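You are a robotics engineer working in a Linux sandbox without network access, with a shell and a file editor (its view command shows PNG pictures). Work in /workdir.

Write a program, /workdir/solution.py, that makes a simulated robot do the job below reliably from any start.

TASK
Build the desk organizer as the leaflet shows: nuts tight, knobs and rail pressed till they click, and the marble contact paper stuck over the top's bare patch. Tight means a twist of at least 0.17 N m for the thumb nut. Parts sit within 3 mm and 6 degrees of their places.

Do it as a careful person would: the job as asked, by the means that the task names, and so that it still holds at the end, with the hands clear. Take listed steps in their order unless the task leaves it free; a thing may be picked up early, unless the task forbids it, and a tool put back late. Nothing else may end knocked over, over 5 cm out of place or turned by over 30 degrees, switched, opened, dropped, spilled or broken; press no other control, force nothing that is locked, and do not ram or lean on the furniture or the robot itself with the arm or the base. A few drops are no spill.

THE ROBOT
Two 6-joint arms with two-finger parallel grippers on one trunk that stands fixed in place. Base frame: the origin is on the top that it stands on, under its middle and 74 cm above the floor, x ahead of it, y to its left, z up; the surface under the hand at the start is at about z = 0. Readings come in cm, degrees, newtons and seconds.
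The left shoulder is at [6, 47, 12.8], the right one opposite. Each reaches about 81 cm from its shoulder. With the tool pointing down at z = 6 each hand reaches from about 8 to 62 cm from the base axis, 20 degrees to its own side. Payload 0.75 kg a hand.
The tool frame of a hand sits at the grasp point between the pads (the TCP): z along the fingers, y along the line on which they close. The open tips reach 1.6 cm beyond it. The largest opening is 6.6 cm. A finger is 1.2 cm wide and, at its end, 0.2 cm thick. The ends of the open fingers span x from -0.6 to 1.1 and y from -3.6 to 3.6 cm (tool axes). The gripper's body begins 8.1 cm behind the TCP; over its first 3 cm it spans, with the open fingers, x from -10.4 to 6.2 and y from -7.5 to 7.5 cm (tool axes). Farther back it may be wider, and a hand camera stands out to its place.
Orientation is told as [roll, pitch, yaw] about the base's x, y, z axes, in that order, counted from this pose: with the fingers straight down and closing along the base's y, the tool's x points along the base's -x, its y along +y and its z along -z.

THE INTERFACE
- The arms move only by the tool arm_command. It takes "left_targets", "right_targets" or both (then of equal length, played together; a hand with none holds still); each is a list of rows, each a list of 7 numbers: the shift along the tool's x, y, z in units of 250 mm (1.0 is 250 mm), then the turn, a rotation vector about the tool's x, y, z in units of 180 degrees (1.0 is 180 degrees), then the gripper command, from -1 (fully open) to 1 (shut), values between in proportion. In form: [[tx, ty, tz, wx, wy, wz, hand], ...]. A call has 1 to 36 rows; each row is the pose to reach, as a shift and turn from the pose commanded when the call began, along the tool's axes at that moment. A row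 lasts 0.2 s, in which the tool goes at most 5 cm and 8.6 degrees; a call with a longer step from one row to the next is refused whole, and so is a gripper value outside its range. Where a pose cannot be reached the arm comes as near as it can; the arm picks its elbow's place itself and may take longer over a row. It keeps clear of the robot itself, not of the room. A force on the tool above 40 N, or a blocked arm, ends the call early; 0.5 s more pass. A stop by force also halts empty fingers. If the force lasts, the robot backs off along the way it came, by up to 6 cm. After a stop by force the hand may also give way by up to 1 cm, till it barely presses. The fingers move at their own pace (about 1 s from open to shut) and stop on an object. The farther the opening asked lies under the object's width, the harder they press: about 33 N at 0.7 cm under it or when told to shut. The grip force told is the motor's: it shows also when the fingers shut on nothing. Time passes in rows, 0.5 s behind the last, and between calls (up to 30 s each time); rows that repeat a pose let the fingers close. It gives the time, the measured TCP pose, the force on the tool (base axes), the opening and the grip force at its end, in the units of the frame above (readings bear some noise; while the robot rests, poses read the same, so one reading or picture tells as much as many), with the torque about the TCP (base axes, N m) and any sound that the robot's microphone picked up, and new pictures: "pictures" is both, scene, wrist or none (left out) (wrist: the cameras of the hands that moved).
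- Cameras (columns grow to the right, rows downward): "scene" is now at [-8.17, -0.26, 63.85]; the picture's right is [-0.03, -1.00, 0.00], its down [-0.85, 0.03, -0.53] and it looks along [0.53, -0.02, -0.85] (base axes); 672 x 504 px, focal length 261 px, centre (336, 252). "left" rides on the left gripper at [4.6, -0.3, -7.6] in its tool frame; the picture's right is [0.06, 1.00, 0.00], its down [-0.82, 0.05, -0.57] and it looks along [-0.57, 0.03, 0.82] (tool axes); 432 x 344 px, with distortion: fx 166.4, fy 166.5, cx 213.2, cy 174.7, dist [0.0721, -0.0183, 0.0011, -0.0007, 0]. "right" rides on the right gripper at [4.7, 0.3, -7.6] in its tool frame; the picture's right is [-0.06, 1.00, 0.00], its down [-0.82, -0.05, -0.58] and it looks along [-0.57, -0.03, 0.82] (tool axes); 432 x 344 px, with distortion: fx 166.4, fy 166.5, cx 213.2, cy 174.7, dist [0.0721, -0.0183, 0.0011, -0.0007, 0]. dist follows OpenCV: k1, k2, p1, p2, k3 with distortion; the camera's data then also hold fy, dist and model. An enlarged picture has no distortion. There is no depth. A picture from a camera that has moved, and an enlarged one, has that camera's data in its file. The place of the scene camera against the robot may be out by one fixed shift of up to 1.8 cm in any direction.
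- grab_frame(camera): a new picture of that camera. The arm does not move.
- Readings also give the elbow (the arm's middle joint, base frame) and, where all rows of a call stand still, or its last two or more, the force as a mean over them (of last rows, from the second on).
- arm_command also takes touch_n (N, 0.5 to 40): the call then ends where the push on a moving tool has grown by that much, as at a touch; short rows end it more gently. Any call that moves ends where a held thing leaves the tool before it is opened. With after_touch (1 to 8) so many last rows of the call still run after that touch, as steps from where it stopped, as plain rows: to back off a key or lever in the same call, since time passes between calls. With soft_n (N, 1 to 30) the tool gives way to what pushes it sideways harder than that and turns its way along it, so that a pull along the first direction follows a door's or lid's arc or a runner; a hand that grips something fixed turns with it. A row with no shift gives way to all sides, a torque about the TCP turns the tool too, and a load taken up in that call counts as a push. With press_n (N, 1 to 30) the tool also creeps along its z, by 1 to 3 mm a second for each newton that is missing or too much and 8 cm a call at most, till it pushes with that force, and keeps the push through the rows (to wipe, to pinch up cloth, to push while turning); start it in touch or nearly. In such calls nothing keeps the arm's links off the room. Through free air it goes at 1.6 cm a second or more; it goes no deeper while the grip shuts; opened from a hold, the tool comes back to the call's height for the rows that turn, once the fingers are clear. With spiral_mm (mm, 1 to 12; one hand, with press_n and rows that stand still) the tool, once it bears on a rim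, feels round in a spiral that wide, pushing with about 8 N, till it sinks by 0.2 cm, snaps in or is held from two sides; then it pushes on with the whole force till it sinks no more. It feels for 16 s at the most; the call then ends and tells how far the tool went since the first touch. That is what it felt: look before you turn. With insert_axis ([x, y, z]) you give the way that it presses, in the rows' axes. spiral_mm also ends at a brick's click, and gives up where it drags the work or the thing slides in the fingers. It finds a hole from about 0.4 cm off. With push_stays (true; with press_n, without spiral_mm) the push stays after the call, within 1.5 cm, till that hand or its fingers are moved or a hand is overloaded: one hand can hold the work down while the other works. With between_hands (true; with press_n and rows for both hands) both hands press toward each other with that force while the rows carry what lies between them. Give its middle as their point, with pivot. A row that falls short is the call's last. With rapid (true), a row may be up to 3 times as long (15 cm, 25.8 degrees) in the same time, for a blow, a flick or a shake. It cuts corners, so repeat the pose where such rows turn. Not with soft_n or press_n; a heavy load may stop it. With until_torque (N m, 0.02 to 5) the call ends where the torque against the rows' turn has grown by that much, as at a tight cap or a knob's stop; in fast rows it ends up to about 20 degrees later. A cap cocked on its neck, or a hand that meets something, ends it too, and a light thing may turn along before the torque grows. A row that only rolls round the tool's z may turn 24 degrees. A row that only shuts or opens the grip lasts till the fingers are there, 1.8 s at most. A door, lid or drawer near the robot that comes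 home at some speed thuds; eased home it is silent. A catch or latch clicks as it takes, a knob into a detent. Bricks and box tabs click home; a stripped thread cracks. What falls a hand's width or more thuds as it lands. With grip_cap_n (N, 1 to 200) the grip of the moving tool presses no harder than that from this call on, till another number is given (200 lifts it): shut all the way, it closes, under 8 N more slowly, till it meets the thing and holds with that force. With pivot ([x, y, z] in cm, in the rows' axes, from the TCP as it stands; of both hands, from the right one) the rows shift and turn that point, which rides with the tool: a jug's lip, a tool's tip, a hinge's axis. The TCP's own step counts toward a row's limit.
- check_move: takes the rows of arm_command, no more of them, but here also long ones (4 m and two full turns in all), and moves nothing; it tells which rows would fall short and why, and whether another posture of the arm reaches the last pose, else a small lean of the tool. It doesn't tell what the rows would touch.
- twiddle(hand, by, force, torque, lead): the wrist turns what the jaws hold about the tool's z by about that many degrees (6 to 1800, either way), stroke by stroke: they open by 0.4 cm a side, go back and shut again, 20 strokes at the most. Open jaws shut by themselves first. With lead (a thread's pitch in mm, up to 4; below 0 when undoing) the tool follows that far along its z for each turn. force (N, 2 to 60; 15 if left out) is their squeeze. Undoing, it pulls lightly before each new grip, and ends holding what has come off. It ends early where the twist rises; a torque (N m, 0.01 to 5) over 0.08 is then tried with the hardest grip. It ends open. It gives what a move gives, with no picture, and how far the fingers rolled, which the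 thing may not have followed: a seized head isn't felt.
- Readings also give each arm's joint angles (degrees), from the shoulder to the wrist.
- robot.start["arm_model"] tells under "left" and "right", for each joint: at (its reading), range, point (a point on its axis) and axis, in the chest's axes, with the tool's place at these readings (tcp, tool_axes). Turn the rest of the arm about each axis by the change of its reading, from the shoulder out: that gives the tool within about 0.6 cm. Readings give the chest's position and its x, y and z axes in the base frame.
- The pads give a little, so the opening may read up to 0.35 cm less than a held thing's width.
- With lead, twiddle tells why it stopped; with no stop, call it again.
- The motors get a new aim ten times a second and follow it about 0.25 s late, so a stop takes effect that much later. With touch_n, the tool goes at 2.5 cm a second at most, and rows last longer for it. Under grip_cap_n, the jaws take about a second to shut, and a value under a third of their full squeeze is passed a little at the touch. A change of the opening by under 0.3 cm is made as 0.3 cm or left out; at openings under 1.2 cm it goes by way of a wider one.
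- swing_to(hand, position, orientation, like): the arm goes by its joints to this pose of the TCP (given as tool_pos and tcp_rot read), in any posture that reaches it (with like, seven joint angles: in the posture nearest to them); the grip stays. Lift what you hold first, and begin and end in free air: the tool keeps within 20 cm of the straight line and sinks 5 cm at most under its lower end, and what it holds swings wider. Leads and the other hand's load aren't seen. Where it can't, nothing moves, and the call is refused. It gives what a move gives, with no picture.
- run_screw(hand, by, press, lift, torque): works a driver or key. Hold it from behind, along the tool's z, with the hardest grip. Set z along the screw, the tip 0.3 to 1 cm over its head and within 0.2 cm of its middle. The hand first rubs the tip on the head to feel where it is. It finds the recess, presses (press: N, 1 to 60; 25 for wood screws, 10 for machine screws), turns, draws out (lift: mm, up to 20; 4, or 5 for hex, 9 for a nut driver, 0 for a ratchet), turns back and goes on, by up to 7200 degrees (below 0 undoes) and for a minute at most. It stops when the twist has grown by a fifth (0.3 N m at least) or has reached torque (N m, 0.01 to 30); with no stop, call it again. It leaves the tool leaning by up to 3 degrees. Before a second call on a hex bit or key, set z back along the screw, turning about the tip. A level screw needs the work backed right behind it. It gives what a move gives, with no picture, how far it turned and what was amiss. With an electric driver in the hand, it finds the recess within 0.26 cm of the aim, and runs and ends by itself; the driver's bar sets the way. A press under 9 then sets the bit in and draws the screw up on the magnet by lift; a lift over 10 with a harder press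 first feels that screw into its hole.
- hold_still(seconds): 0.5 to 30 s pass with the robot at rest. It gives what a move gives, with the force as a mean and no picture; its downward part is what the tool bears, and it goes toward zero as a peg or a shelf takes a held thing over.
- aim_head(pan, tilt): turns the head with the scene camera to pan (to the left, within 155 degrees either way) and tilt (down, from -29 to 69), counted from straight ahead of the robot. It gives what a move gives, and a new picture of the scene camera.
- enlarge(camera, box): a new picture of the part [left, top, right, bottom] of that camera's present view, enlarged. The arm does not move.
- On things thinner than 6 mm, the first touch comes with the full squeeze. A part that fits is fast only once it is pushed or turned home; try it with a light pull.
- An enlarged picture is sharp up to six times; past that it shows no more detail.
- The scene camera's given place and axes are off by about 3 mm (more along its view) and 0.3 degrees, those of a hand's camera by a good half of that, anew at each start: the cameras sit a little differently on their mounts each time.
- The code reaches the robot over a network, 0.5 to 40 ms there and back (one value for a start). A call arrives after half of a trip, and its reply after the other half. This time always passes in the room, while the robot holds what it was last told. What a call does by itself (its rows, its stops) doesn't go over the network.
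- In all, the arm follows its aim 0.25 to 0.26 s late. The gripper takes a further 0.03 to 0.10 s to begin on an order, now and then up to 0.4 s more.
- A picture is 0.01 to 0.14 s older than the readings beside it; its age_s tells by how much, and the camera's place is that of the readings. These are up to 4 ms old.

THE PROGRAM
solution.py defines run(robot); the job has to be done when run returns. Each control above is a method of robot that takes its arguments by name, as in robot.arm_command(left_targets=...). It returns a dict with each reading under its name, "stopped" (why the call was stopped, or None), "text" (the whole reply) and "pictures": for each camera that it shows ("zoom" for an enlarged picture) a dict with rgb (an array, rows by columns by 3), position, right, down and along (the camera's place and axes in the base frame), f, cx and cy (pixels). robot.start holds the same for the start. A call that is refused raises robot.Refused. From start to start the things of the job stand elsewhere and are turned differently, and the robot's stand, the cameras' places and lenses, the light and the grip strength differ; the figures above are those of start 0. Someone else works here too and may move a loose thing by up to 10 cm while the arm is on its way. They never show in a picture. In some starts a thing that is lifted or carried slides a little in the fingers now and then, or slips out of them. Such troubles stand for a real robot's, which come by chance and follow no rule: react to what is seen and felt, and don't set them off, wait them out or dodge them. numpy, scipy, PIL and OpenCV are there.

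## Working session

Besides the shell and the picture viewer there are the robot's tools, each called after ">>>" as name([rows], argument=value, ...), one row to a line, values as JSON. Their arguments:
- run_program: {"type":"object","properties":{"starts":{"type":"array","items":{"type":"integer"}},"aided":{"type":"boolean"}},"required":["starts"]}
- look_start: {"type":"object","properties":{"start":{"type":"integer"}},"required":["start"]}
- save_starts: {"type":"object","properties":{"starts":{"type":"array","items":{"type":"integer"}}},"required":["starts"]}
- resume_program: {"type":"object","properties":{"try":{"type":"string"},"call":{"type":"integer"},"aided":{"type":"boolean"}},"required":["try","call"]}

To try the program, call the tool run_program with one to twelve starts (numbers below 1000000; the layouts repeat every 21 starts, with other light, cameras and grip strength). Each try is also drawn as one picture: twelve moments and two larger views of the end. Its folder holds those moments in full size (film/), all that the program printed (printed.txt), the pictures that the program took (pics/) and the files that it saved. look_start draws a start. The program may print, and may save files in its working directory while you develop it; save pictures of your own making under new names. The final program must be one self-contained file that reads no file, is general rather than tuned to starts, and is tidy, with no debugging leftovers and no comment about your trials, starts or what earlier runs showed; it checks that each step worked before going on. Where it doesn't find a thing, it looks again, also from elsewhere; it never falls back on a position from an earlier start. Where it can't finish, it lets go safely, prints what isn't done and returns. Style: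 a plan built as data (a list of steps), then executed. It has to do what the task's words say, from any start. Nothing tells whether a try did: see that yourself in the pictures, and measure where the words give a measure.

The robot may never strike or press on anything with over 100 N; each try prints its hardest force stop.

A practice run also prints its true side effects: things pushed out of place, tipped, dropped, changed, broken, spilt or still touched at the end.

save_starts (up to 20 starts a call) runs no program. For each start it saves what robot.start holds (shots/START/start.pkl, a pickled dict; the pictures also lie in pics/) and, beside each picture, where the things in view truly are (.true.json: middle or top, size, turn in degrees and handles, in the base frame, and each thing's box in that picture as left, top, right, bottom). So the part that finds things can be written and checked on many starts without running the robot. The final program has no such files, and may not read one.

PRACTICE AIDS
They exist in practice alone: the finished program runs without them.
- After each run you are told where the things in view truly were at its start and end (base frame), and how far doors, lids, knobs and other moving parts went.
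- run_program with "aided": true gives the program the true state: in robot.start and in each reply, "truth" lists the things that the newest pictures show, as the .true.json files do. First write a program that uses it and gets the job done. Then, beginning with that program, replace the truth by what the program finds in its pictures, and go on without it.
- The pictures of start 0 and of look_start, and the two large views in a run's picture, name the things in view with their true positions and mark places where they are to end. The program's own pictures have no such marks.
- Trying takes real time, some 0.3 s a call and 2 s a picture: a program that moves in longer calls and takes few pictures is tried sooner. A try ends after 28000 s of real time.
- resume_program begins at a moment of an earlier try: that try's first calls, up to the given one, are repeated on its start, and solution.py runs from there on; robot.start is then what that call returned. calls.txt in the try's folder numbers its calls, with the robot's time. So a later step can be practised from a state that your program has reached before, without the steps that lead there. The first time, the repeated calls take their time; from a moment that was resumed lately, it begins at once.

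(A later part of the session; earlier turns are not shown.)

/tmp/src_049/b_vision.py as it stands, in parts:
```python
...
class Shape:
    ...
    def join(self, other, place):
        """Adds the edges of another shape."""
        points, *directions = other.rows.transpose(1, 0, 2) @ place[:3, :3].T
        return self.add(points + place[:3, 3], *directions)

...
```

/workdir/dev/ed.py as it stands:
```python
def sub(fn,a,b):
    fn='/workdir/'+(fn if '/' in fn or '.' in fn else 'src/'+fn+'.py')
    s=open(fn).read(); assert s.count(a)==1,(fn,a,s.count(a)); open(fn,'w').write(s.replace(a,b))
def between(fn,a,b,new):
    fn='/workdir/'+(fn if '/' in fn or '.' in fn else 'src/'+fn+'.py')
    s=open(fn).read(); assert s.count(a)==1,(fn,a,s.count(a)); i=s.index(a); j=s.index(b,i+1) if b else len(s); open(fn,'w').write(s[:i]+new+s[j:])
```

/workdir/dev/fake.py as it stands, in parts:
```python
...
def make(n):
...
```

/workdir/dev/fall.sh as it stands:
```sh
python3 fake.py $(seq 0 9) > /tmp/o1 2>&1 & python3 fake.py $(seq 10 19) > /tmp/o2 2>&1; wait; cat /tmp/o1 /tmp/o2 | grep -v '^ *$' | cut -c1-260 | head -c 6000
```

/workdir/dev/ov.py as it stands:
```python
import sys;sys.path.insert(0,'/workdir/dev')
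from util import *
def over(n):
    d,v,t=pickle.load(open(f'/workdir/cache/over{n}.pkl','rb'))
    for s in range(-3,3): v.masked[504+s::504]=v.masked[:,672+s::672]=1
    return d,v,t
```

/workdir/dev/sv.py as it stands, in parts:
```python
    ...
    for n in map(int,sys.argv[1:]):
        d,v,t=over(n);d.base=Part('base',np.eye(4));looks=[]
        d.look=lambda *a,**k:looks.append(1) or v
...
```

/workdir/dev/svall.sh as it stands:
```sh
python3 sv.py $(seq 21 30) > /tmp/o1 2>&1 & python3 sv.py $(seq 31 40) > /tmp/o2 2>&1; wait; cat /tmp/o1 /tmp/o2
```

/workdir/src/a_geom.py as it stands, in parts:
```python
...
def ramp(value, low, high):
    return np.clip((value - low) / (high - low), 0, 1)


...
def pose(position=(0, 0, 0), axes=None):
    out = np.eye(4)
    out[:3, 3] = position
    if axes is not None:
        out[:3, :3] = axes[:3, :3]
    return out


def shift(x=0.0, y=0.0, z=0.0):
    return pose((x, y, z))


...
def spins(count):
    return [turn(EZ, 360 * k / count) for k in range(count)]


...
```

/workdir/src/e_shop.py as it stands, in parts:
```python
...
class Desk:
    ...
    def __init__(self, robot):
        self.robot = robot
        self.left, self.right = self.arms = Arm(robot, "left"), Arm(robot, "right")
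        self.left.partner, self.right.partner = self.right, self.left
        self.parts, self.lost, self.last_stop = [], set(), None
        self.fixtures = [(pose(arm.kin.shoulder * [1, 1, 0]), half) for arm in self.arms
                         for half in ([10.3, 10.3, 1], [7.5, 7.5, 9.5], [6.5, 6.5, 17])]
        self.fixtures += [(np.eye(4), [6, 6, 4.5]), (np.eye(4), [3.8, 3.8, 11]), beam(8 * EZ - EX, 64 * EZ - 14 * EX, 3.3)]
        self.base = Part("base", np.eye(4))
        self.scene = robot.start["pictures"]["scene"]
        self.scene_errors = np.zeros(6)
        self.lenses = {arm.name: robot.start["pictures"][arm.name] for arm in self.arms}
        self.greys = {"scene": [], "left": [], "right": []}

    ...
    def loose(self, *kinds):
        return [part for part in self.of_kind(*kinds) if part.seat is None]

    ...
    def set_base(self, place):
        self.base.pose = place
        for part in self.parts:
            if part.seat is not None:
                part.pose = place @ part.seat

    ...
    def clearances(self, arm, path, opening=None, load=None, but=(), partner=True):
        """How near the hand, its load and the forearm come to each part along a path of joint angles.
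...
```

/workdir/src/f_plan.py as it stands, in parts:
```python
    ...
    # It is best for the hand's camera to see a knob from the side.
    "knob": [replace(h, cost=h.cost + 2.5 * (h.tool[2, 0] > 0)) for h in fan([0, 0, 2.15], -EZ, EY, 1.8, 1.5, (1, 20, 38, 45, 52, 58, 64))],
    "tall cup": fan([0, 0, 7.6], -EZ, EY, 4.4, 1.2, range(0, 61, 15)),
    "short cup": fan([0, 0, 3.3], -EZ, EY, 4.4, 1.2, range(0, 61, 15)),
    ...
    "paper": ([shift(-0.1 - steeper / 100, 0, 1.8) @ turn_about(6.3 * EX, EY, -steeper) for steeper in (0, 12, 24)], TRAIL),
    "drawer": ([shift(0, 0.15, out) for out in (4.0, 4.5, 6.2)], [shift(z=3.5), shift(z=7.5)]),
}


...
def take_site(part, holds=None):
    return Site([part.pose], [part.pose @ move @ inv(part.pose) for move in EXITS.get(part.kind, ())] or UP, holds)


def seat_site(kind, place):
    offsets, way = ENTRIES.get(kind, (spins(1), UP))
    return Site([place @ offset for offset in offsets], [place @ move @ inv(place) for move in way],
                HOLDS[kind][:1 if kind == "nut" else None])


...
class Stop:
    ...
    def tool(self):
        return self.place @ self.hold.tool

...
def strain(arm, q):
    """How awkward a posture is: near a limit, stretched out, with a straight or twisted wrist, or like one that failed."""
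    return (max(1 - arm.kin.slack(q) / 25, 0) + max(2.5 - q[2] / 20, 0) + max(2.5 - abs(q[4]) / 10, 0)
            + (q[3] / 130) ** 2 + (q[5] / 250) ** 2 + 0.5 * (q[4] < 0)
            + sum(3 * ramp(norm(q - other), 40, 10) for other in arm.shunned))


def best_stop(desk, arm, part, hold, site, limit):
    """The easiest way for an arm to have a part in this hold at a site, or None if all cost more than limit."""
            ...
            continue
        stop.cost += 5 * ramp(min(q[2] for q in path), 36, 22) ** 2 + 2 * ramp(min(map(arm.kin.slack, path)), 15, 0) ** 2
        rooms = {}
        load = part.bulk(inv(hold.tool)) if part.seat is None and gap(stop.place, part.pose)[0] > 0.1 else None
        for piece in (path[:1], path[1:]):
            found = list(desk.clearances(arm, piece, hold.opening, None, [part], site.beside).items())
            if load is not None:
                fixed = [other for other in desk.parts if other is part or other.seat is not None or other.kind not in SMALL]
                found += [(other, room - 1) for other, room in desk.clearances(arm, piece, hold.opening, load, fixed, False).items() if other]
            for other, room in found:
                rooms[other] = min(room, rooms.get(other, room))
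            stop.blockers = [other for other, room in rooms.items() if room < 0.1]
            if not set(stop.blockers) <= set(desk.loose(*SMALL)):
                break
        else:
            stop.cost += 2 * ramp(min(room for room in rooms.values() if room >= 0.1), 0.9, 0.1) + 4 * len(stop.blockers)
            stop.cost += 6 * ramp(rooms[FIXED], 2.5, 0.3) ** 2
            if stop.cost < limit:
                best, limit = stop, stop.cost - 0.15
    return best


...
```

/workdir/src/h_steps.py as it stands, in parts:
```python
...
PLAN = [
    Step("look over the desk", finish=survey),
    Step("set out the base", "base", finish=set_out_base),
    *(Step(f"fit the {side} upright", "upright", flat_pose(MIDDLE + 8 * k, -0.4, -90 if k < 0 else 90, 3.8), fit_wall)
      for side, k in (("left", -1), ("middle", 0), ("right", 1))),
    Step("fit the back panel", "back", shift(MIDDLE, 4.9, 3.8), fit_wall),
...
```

```bash
cd /workdir/dev; cat wy.py | head -30; cat > /tmp/kn.py <<'E'
import sys;sys.path.insert(0,'/workdir/dev')
from fake import *
def detail(desk,part,site):
    for hold in site.holds or HOLDS[part.kind]:
        row=[]
        for arm in desk.arms:
            s=best_stop(desk,arm,part,hold,site,30)
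            if s:
                r=desk.clearances(arm,s.path,hold.opening,None,[part],False)
                row.append(f"{arm.name[0]} {s.cost:.1f} st{strain(arm,s.q):.1f} "+','.join(f"{getattr(o,'kind',str(o))[:4]}{v:.1f}" for o,v in r.items() if v<(2.5 if o is FIXED else .9)))
        if row: print('   ',round(np.degrees(np.arcsin(hold.tool[2,0]))),' | '.join(row))
if __name__=='__main__':
  for n in map(int,sys.argv[1:]):
    desk=make(n)
    for st in PLAN[2:14]:
        if st.bring: desk.loose(st.kind)[0].seat=st.seat
    desk.set_base(desk.base.pose);print(n,desk.base.pose[:2,3].round(),[(p.kind,p.pose[:3,3].round()) for p in desk.loose(*SMALL)])
    for p in desk.loose('knob'): print('take');detail(desk,p,take_site(p))
    for st in PLAN[14:16]: print(st.name);detail(desk,p,seat_site('knob',desk.base.pose@st.seat))
E
python3 /tmp/kn.py 7 2 2>&1 | cut -c1-200 | head -c 7000
```

```text
import sys,pickle;sys.path.insert(0,'/workdir/dev')
from why import *
import boot
def ld(run,k):
    d=boot.load(type('R',(),{'start':{},'Refused':Exception})(),f'/workdir/runs/{run}/{k}.pkl');return d
if __name__=='__main__':
  k=int(sys.argv[1])
  for run in sys.argv[2:]:
    d=ld(run,f's{k}');st=PLAN[k];site=seat_site(st.kind,d.base.pose@st.seat)
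    print(run,d.base.pose[:2,3],yaw_of(d.base.pose),d.left.errors[:6])
    for p in d.loose(st.kind): print(' take',p.pose[:3,3]);why(d,p,take_site(p))
    print(' leave');why(d,p,site)
    print([(p.kind,p.pose[:2,3].round().tolist(),round(yaw_of(p.pose))) for p in d.of_kind(*FURNITURE)])
7 [28. -2.] [('short cup', array([  2., -29.,  -0.])), ('tall cup', array([ 49., -42.,  -0.])), ('knob', array([45., 32., -0.])), ('knob', array([ 43., -34.,  -0.]))]
take
    -1 l 0.0 st0.0 
    1 l 0.0 st0.0 
    -20 l 0.0 st0.0 
    20 l 0.0 st0.0 
    -38 l 0.3 st0.3 
    38 l 0.1 st0.1 
    -45 l 0.4 st0.4 
    45 l 0.1 st0.1 
    -52 l 0.4 st0.4 
    -58 l 0.4 st0.4 
take
    -1 r 0.0 st0.0 
    1 r 0.0 st0.0 
    -20 r 0.0 st0.0 
    20 r 0.0 st0.0 
    -38 r 0.4 st0.4 
    38 r 0.1 st0.1 
    -45 r 0.4 st0.4 
    45 r 0.1 st0.1 
    -52 r 0.4 st0.4 
    -58 r 0.4 st0.4 
press the left knob in
    45 l 5.2 st0.5 fixt1.8,draw0.5,top0.8
    52 l 2.0 st0.5 draw0.6,top0.5 | r 2.5 st0.8 draw0.6,top0.5
    58 l 1.4 st0.3 draw0.6,top0.5 | r 1.3 st0.2 draw0.6,top0.5
    -64 l 3.8 st1.6 base0.5,draw0.6,rack0.3,top0.2
    64 l 2.0 st0.2 draw0.6,top0.2 | r 1.9 st0.2 draw0.6,top0.2
press the right knob in
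    52 l 5.4 st0.7 fixt1.9,base0.7,draw0.6,top0.4 | r 5.4 st0.9 fixt1.9,base0.7,draw0.6,top0.4
    58 l 1.6 st0.2 draw0.6,top0.5 | r 1.6 st0.2 draw0.6,top0.5
    64 l 2.0 st0.2 draw0.6,top0.2 | r 2.0 st0.2 draw0.6,top0.2
2 [27.  2.] [('short cup', array([10., -0., -0.])), ('tall cup', array([ 32., -50.,  -0.])), ('knob', array([ 49., -29.,  -0.])), ('knob', array([48., 10., -0.]))]
take
    -1 r 0.0 st0.0 
    1 r 0.0 st0.0 
    -20 r 0.0 st0.0 
    20 r 0.0 st0.0 
    -38 r 0.3 st0.3 
    38 r 0.1 st0.1 
    -45 r 0.4 st0.4 
    45 r 0.2 st0.2 
    -52 r 0.4 st0.4 
    -58 r 0.5 st0.5 
take
    -1 l 0.1 st0.1 
    1 l 0.2 st0.2 
    -20 l 0.0 st0.0 
    20 l 0.2 st0.2 
    -38 l 0.2 st0.2  | r 2.2 st1.3 
    38 l 0.3 st0.3  | r 2.7 st1.7 bloc0.8
    -45 l 0.3 st0.3  | r 0.4 st0.4 
    45 l 0.4 st0.4 
    -52 l 0.6 st0.6 
    -58 l 0.8 st0.8 
press the left knob in
    38 l 4.8 st0.9 fixt2.0,base0.4,draw0.5,None0.6,top0.5
    45 l 2.2 st0.8 base0.5,draw0.5,top0.4
    -52 l 3.0 st0.7 base0.5,draw0.5,top0.4
    52 l 1.7 st0.5 draw0.6,top0.5 | r 8.1 st0.5 fixt1.2,draw0.6,top0.8
    -58 l 1.4 st0.4 base0.8,draw0.6,top0.5 | r 5.2 st0.4 fixt1.7,draw0.6,top0.8
    58 l 1.4 st0.3 draw0.6,top0.5 | r 1.7 st0.5 draw0.6,top0.5
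    -64 l 1.4 st0.2 draw0.6,top0.4 | r 3.3 st0.5 fixt2.2,draw0.6,top0.6
    64 l 2.0 st0.2 draw0.6,top0.2 | r 2.4 st0.2 draw0.6,upri0.9,top0.1
press the right knob in
    58 l 6.4 st0.2 fixt1.5,draw0.6,top0.5 | r 6.4 st0.2 fixt1.5,draw0.6,top0.5
    64 l 4.2 st0.2 fixt2.1,draw0.6,top0.2 | r 4.2 st0.2 fixt2.1,draw0.6,top0.2
```

```bash
cd /workdir/dev; cat > /tmp/e.py <<'E'
from ed import *
between('f_plan','    "knob": [replace','    "tall cup": fan','''    "knob": [h for side, leans, cost in ((-1, (20, 38, 45, 52, 58), 0), (1, (1, 20, 38, 44, 48), 1.5))
             for h in fan([0, 0, 2.15], -EZ, EY, 1.8, 1.5, leans, cost) if side * h.tool[2, 0] > 0],
''')
sub('f_plan','''[shift(z=3.5), shift(z=7.5)]),
''','''[shift(z=3.5), shift(z=7.5)]),
    "knob": (spins(1), [shift(z=1), shift(z=1.9)]),
''')
sub('f_plan','6 * ramp(rooms[FIXED], 2.5, 0.3) ** 2','5 * ramp(rooms[FIXED], 1.6, 0.1) ** 2')
sub('e_shop','([10.3, 10.3, 1], [7.5, 7.5, 9.5], [6.5, 6.5, 17])','([10.3, 10.3, 1], [8.1, 8.1, 10], [7.1, 7.1, 17.5])')
E
python3 - < /tmp/e.py; python3 /tmp/kn.py 7 2 1 0 2>&1 | grep -vE "^ +-?(1|20|38) [lr] 0" | cut -c1-200 | head -c 7000; grep -n "def ramp" -A4 ../src/*.py
```

```text
7 [28. -2.] [('short cup', array([  2., -29.,  -0.])), ('tall cup', array([ 49., -42.,  -0.])), ('knob', array([45., 32., -0.])), ('knob', array([ 43., -34.,  -0.]))]
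take
    -45 l 0.4 st0.4 
    -52 l 0.4 st0.4 
    -58 l 0.4 st0.4 
    44 l 0.1 st0.1 
    48 l 1.5 st0.1 leaf0.9,None0.3
take
    -45 r 0.4 st0.4 
    -52 r 0.4 st0.4 
    -58 r 0.4 st0.4 
    44 r 0.1 st0.1 
    48 r 1.5 st0.1 None0.3
press the left knob in
    -58 l 7.0 st0.3 fixt1.1,base0.8,draw0.6,top0.5
    38 l 3.4 st0.6 fixt1.7,draw0.5
    44 l 1.5 st0.6 draw0.5,top0.8 | r 2.6 st0.6 fixt1.9,draw0.5,top0.8
    48 l 1.4 st0.5 draw0.5,top0.7 | r 1.6 st0.7 draw0.5,top0.7
press the right knob in
    44 l 4.7 st0.9 fixt1.5,base0.5,draw0.5,top0.5 | r 3.7 st1.1 fixt1.7,base0.7,draw0.5,top0.5
    48 l 2.0 st0.6 fixt2.3,base0.7,draw0.5,top0.4 | r 2.3 st1.0 fixt2.4,base0.7,draw0.5,top0.4
2 [27.  2.] [('short cup', array([10., -0., -0.])), ('tall cup', array([ 32., -50.,  -0.])), ('knob', array([ 49., -29.,  -0.])), ('knob', array([48., 10., -0.]))]
take
    -45 r 0.4 st0.4 
    -52 r 0.4 st0.4 
    -58 r 0.5 st0.5 
    44 r 0.2 st0.2 
    48 r 1.6 st0.2 None0.3
take
    -45 l 0.3 st0.3  | r 0.4 st0.4 
    -52 l 0.6 st0.6 
    -58 l 0.8 st0.8 
    44 l 0.3 st0.3 
    48 l 1.8 st0.4 None0.3
press the left knob in
    -52 l 1.9 st0.7 base0.5,draw0.5,top0.4
    -58 l 1.0 st0.2 draw0.6,top0.6 | r 3.0 st0.4 fixt1.7,draw0.6,top0.8
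    38 l 2.1 st1.0 fixt2.5,base0.6,draw0.5,top0.6
    44 l 1.6 st0.4 fixt2.3,draw0.5
    48 l 1.3 st0.4 draw0.5 | r 4.3 st0.5 fixt1.5,draw0.5
press the right knob in
    48 l 9.7 st1.0 fixt1.4,base0.7,draw0.5,shor0.5,top0.4
1 [23.  3.] [('short cup', array([ 30., -42.,  -0.])), ('tall cup', array([ 14., -23.,  -0.])), ('knob', array([25., 17., -0.])), ('knob', array([ 20., -16.,  -0.]))]
take
    -45 l 0.4 st0.4 
    -52 l 0.4 st0.4 
    -58 l 0.4 st0.4 
    44 l 0.1 st0.1 
    48 l 1.5 st0.1 None0.3
take
    -20 l 1.3 st1.0  | r 0.2 st0.2 
    -45 l 0.3 st0.3  | r 0.4 st0.4 
    -52 l 2.9 st0.4 fixt1.0,top0.3 | r 0.5 st0.5 
    -58 r 0.9 st0.5 stan0.7
    20 l 1.9 st1.3 top0.7 | r 0.0 st0.0 
    44 r 1.2 st0.0 base0.4,top0.7
    48 r 1.7 st0.3 tall0.4,None0.3
press the left knob in
    -38 r 6.2 st1.2 draw0.5,None0.5,tall-1.5
    -45 r 5.8 st0.8 base0.7,draw0.5,top0.7,tall-1.6
    -52 r 5.5 st0.6 base0.7,draw0.5,top0.6,tall-1.4
    -58 r 5.5 st0.5 base0.8,draw0.6,top0.5,tall-0.6
    20 r 5.4 st0.5 draw0.5,None0.7,tall-1.5
    38 r 1.7 st0.8 base0.6,draw0.5,top0.6
    44 r 1.9 st0.8 base0.5,draw0.5,top0.5
    48 r 1.8 st0.6 base0.7,draw0.5,top0.4
press the right knob in
    -38 r 5.9 st0.9 draw0.5,None0.5,tall-0.9
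    -45 r 5.6 st0.6 base0.7,draw0.5,tall0.3,top0.7
    -52 r 1.7 st0.5 base0.5,draw0.5,top0.4
    -58 r 1.5 st0.4 base0.8,draw0.6,top0.5
    20 r 5.5 st0.5 draw0.5,None0.7,tall-1.3
    38 r 1.6 st0.6 base0.6,draw0.5,top0.6
    44 r 1.6 st0.6 base0.7,draw0.5,top0.5
    48 r 1.4 st0.5 draw0.5,top0.7
0 [32.  1.] [('short cup', array([ 9., -8., -0.])), ('tall cup', array([ 16., -27.,  -0.])), ('knob', array([19., 10., -0.])), ('knob', array([53., 30.,  0.]))]
take
    -45 l 0.4 st0.4 fixt2.0 | r 0.3 st0.3 fixt2.0
    -52 l 0.7 st0.5 fixt1.3 | r 1.5 st1.4 fixt1.3
    -58 l 0.5 st0.5  | r 1.8 st1.0 fixt1.0
    44 l 0.3 st0.3 fixt2.1 | r 4.6 st2.7 shor0.5,top0.7
    48 l 1.7 st0.3 fixt2.1,None0.3 | r 8.1 st2.7 shor0.1,top0.6,None0.3
take
    -45 l 0.3 st0.3 
    -52 l 0.4 st0.4 
    -58 l 0.4 st0.4 
    44 l 0.2 st0.2 
    48 l 1.6 st0.2 bag0.6,None0.3
press the left knob in
    -52 l 8.5 st0.4 fixt1.4,base0.7,knob0.5,draw0.5,top0.6
    -58 l 2.2 st0.2 fixt1.9,draw0.6,top0.6 | r 7.2 st0.2 fixt1.1,draw0.6,top0.6
    20 l 8.9 st1.0 fixt1.6,base0.7,draw0.5,knob-0.3,None0.2
    38 l 3.0 st0.5 fixt1.8,draw0.5 | r 3.0 st0.5 fixt1.8,draw0.5
    44 l 1.2 st0.3 base0.7,draw0.5,top0.5 | r 1.3 st0.4 draw0.5
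    48 l 1.2 st0.3 draw0.5,top0.7 | r 1.2 st0.3 draw0.5
press the right knob in
    -58 l 5.1 st0.2 fixt1.4,draw0.6,top0.6 | r 5.0 st0.2 fixt1.4,draw0.6,top0.6
    38 l 1.5 st0.5 base0.6,draw0.5,top0.6 | r 2.0 st0.6 fixt2.2,draw0.5
    44 l 1.2 st0.3 draw0.5,top0.8 | r 1.2 st0.3 draw0.5,top0.8
    48 l 1.1 st0.2 draw0.5,top0.7 | r 1.1 st0.3 draw0.5,top0.7
../src/a_geom.py:31:def ramp(value, low, high):
../src/a_geom.py-32-    return np.clip((value - low) / (high - low), 0, 1)
../src/a_geom.py-33-
../src/a_geom.py-34-
../src/a_geom.py-35-def wrap(angle, period=360.0):
```

```bash
cd /workdir/dev; cat > /tmp/e.py <<'E'
from ed import *
sub('f_plan','''                found += [(other, room - 1) for other, room in desk.clearances(arm, piece, hold.opening, load, fixed, False).items() if other]
''','''                loaded = desk.clearances(arm, piece, hold.opening, load, fixed, False)
                found += [(other, room - (other is not FIXED)) for other, room in loaded.items() if other]
''')
sub('f_plan','5 * ramp(rooms[FIXED], 1.6, 0.1) ** 2','6 * ramp(rooms[FIXED], 2.0, 0.1) ** 2')
E
python3 - < /tmp/e.py; timeout 570 sh fall.sh
```

```text
(no output)
```

```bash
cat /tmp/o1 /tmp/o2 | grep -v '^ *$' | cut -c1-300 | head -c 6000; pgrep -fa fake.py
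```

```text
0 <32,1,-87:34> <30,1,-90:13> <30,1,-75:10> <29,-1,-60:11> <26,1,-45:11> [14s] nut*R10 PARK:drawer nut*R6 papeR5 PARK:drawer draw*R8 drawL5 PARK:knob [24s] draw*R5 [7s] knobL4 knobL4 sim 973 cpu 72
1 <23,3,-12:16> <29,3,-90:10> <30,2,-75:9> <28,1,-60:9> <25,-1,-45:33> baseR4 PARK:knob [14s] nut*R4 nut*R4 draw*R5 [12s] draw*R5 knobL4 knobR4 sim 938 cpu 58
2 <27,2,-90:22> <29,1,-90:42> <27,-1,-75:21> <25,-2,-60:40> <23,-4,-45:17> [14s] rail*L14 railL6 [161s] draw*R5 [12s] draw*R10 drawR7 PARK:short cup (R8) [9s] knobR7 shorL4 sim 925 cpu 219
3 <31,-2,-88:14> topL4 nut*R4 papeR6 PARK:drawer knobL4 knobL4 sim 879 cpu 36
4 <32,-11,-90:19> <31,-7,-90:17> <30,-7,-75:15> <27,-8,-60:14> <24,-6,-45:10> baseR8 PARK:nut baseR4 PARK:short cup [13s] drawR4 draw*R4 knobR4 sim 945 cpu 45
10 <30,1,-89:17> <30,1,-90:17> <30,1,-75:15> <30,1,-60:12> <30,1,-45:11> [15s] nut*R4 railL6 draw*R9 drawR6 PARK:short cup [15s] draw*R6 knobR5 [6s] knobR5 sim 929 cpu 66
11 <17,11,-90:15> nut*R4 railL5 draw*R7 drawL4 knob*R6 sim 911 cpu 38
12 <34,4,-90:38> <30,1,-90:17> <30,1,-75:15> <30,0,-60:16> <28,-3,-45:13> [10s] nut*R4 draw*R9 drawR5 PARK:short cup [20s] draw*R5 knobL4 knobL6 sim 963 cpu 62
13 <28,2,-90:12> nut*R4 papeR5 PARK:drawer draw*R5 [10s] drawR6 (L4) knobL5 knobR6 sim 904 cpu 53
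14 <31,-4,-90:34> <30,0,-90:11> <30,-1,-75:10> <29,-1,-60:11> <27,-5,-45:9> [13s] topL6 PARK:rail nut*R4 draw*R9 drawL5 PARK:knob [16s] drawR4 knobR4 sim 924 cpu 58
15 <26,-4,-90:16> topL5 nutL4 draw*R6 (L8) [13s] draw*R6 (R7) knobR10 [12s] knob*L11 knobR6 [11s] sim 918 cpu 68
16 <23,1,86:58> <24,1,-90:82> <23,-4,-75:69> <21,-4,-60:36> <30,1,-45:8> baseR7 PARK:drawer [18s] nut*R5 [8s] drawR8 PARK:short cup drawR4 [13s] sim 938 cpu 67
17 <21,0,102:82> <30,1,-90:13> <30,1,-75:11> <29,-1,-60:12> <28,-5,-45:9> [15s] topL4 nut*R4 draw*R5 [20s] draw*R6 [10s] knobL5 [9s] knobR5 sim 920 cpu 84
18 <23,6,-128:12> <30,1,-90:13> <30,1,-75:11> <29,-1,-60:12> <27,-3,-45:9> [14s] draw*R5 knobL4 sim 903 cpu 52
```

```bash
cd /workdir/dev; (timeout 560 python3 fake.py -v 5 > /tmp/o1 2>&1 & timeout 560 python3 fake.py 6 7 8 9 19 > /tmp/o2 2>&1; wait; grep -E "rail|^5|!!" /tmp/o1 | cut -c1-300;  cat /tmp/o2 | grep -v '^ *$' | cut -c1-300 | head -c 5000)
```

```text
leg rail False right 13.2 2.8 [ 34.7  42.5  66.   -7.   65.3 -42. ] [ 84.9   7.4 125.5 -12.   48.5  13. ] []
leg rail True left 4.0 1.1 [ 80.2  48.3  56.1  10.7  63.5 -22.9] [ 40.4  49.7  75.2  78.5 105.9 143.5] []
5 <32,-10,-95:66> <30,-5,-90:23> <30,-5,-75:41> <27,-4,-60:41> <26,-3,-45:17> [13s] papeR5 PARK:knob rail*R13 railL4 [93s] drawR4 drawR8 PARK:knob drawR4 knobL4 sim 928 cpu 137
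6 <32,-6,94:85> <30,-4,-90:13> <31,-4,-75:32> <28,-5,-60:31> <25,1,-45:33> [13s] nut*R4 draw*R4 [7s] draw*R5 knobR5 [8s] knobL5 sim 912 cpu 57
7 <28,-2,-91:15> nut*R5 nutR5 PARK:drawer papeR9 PARK:drawer papeR5 draw*R4 (L4) [10s] draw*R5 (R4) knobL4 knobR5 sim 949 cpu 48
8 <33,0,-94:12> draw*R5 [7s] draw*R9 drawR5 PARK:knob [9s] sim 895 cpu 37
9 <25,3,-106:11> nut*R4 papeR5 PARK:drawer draw*R5 [7s] draw*R6 (L4) knobL6 sim 940 cpu 37
19 <31,1,-90:11> nut*R4 draw*R5 [9s] draw*R7 knobL5 sim 893 cpu 41
```

```bash
cd /workdir/dev; timeout 570 sh svall.sh 2>&1 | sed 's/leaflet:[^ ]* //;s/bag:[^ ]* //' | cut -c1-200 | head -c 4000; cat ../solution.py; cat devrun.py; df -h /workdir | tail -1
```

```text
Traceback (most recent call last):
  File "/workdir/dev/sv.py", line 33, in <module>
    hunt(d,v,[None],THINGS);pickle.dump(d.parts,open(f'/workdir/cache/parts{n%21}.pkl','wb'))
    ~~~~^^^^^^^^^^^^^^^^^^^
  File "/workdir/src/e_survey.py", line 119, in hunt
    desk.parts += search(desk, view, maps, eyes, kind)[:missing(desk, kind)]
                  ~~~~~~^^^^^^^^^^^^^^^^^^^^^^^^^^^^^^
  File "/workdir/src/e_survey.py", line 93, in search
    options = sorted((option for other in alike for stance in stances(desk, other)
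  File "/workdir/src/e_survey.py", line 93, in <genexpr>
    options = sorted((option for other in alike for stance in stances(desk, other)
                                                              ~~~~~~~^^^^^^^^^^^^^
  File "/workdir/src/e_survey.py", line 78, in stances
    return [*STANCES.get(kind, spins(1)), *FALLEN.get(kind, []) * (kind in desk.lost)]
                                                                           ^^^^^^^^^
AttributeError: 'Desk' object has no attribute 'lost'. Did you mean: 'lose'?
Traceback (most recent call last):
  File "/workdir/dev/sv.py", line 33, in <module>
    hunt(d,v,[None],THINGS);pickle.dump(d.parts,open(f'/workdir/cache/parts{n%21}.pkl','wb'))
    ~~~~^^^^^^^^^^^^^^^^^^^
  File "/workdir/src/e_survey.py", line 119, in hunt
    desk.parts += search(desk, view, maps, eyes, kind)[:missing(desk, kind)]
                  ~~~~~~^^^^^^^^^^^^^^^^^^^^^^^^^^^^^^
  File "/workdir/src/e_survey.py", line 93, in search
    options = sorted((option for other in alike for stance in stances(desk, other)
  File "/workdir/src/e_survey.py", line 93, in <genexpr>
    options = sorted((option for other in alike for stance in stances(desk, other)
                                                              ~~~~~~~^^^^^^^^^^^^^
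  File "/workdir/src/e_survey.py", line 78, in stances
    return [*STANCES.get(kind, spins(1)), *FALLEN.get(kind, []) * (kind in desk.lost)]
                                                                           ^^^^^^^^^
AttributeError: 'Desk' object has no attribute 'lost'. Did you mean: 'lose'?
import sys;sys.path.insert(0,'/workdir/dev')
from devrun import *
def run(robot): dev_run(robot)
from boot import *
import h_steps,g_skills,io,contextlib
def failed(desk,step,e):
    print(step.name,'FAILED',str(e)[:110],'call',desk.robot.n);e_shop.note('FAILED '+traceback.format_exc(limit=-3))
    snap(desk,desk.base.corners(),[None],'fail',8)
    show_truth(desk,step.kind)
h_steps.SNAP=snap;h_steps.TRUTH=show_truth;h_steps.FAILED=failed
def dev_run(robot,resume=None,first=0,last=99,skip=(),fix=None):
    desk=load(robot,resume) if resume else Desk(Proxy(robot))
    if fix: fix(desk)
    t0=time.time()
    for k,step in enumerate(h_steps.PLAN):
        if k<first or k>last or k in skip: continue
        with contextlib.redirect_stdout(io.StringIO()): save(desk,f's{k}')
        e_shop.note(f'#### {k} {step.name} call {desk.robot.n} t {desk.robot.t} real {time.time()-t0:.0f} cpu {time.process_time():.0f}')
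        flaw=h_steps.attempt(desk,step)
        show_truth(desk,step.kind,rel=step.kind!='base')
        if flaw: print('NOT DONE',k,step.name)
        if flaw and not (step.bring and desk.seated(step.kind,step.seat)) or os.path.exists('/workdir/STOP'):
            h_steps.empty_hands(desk);break
    save(desk,'end');print('real',round(time.time()-t0),'cpu',round(time.process_time()))
/dev/vda        252G   15G   67G  19% /
```

```bash
cd /workdir/dev; sed -i 's/d,v,t=over(n);/d,v,t=over(n);d.lost=set();/' sv.py; timeout 570 sh svall.sh 2>&1 | sed 's/leaflet:[^ ]* //;s/bag:[^ ]* //;s/block:[^ ]* //' | cut -c1-200 | head -c 3000; rm -rf ../runs/04[0-8]*/rec ../runs/03*/rec; rm -f ../STOP
```

```text
21 35s 24 rail:0.99z-0.0 MISSING:knob(1/1)
22 40s 27 rail:0.98z-0.0
23 45s 24 rail:0.93!!(1.8,-1)@42,12z0.6
24 24s 27 rail:0.89z1.1
25 47s 24 rail:0.97z-0.0 MISSING:knob(1/1)
26 50s 25 rail:0.99!!(2.0,0)@51,-14z0.6
27 51s 28 rail:0.99z-0.0
28 50s 25 rail:0.88z-0.0 MISSING:nut(1/1)
29 63s 31 rail:0.97z-0.0
30 61s 31 rail:0.96z-0.0
31 41s 24 rail:0.91!!(2.2,-0)@43,11z0.6
32 47s 25 rail:0.94!!(2.1,-0)@36,11z0.6
33 34s 23 rail:0.98z1.1 MISSING:knob(1/2)
34 55s 29 rail:0.99z-0.0
35 57s 25 rail:0.97z-0.0
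36 33s 29 rail:0.95z-0.0
37 51s 30 stand:0.74 rail:0.97z-0.0
38 47s 24 rail:0.93z-0.0
39 52s 30 rail:0.75z-0.0
40 68s 28 rail:0.98z-0.0
```

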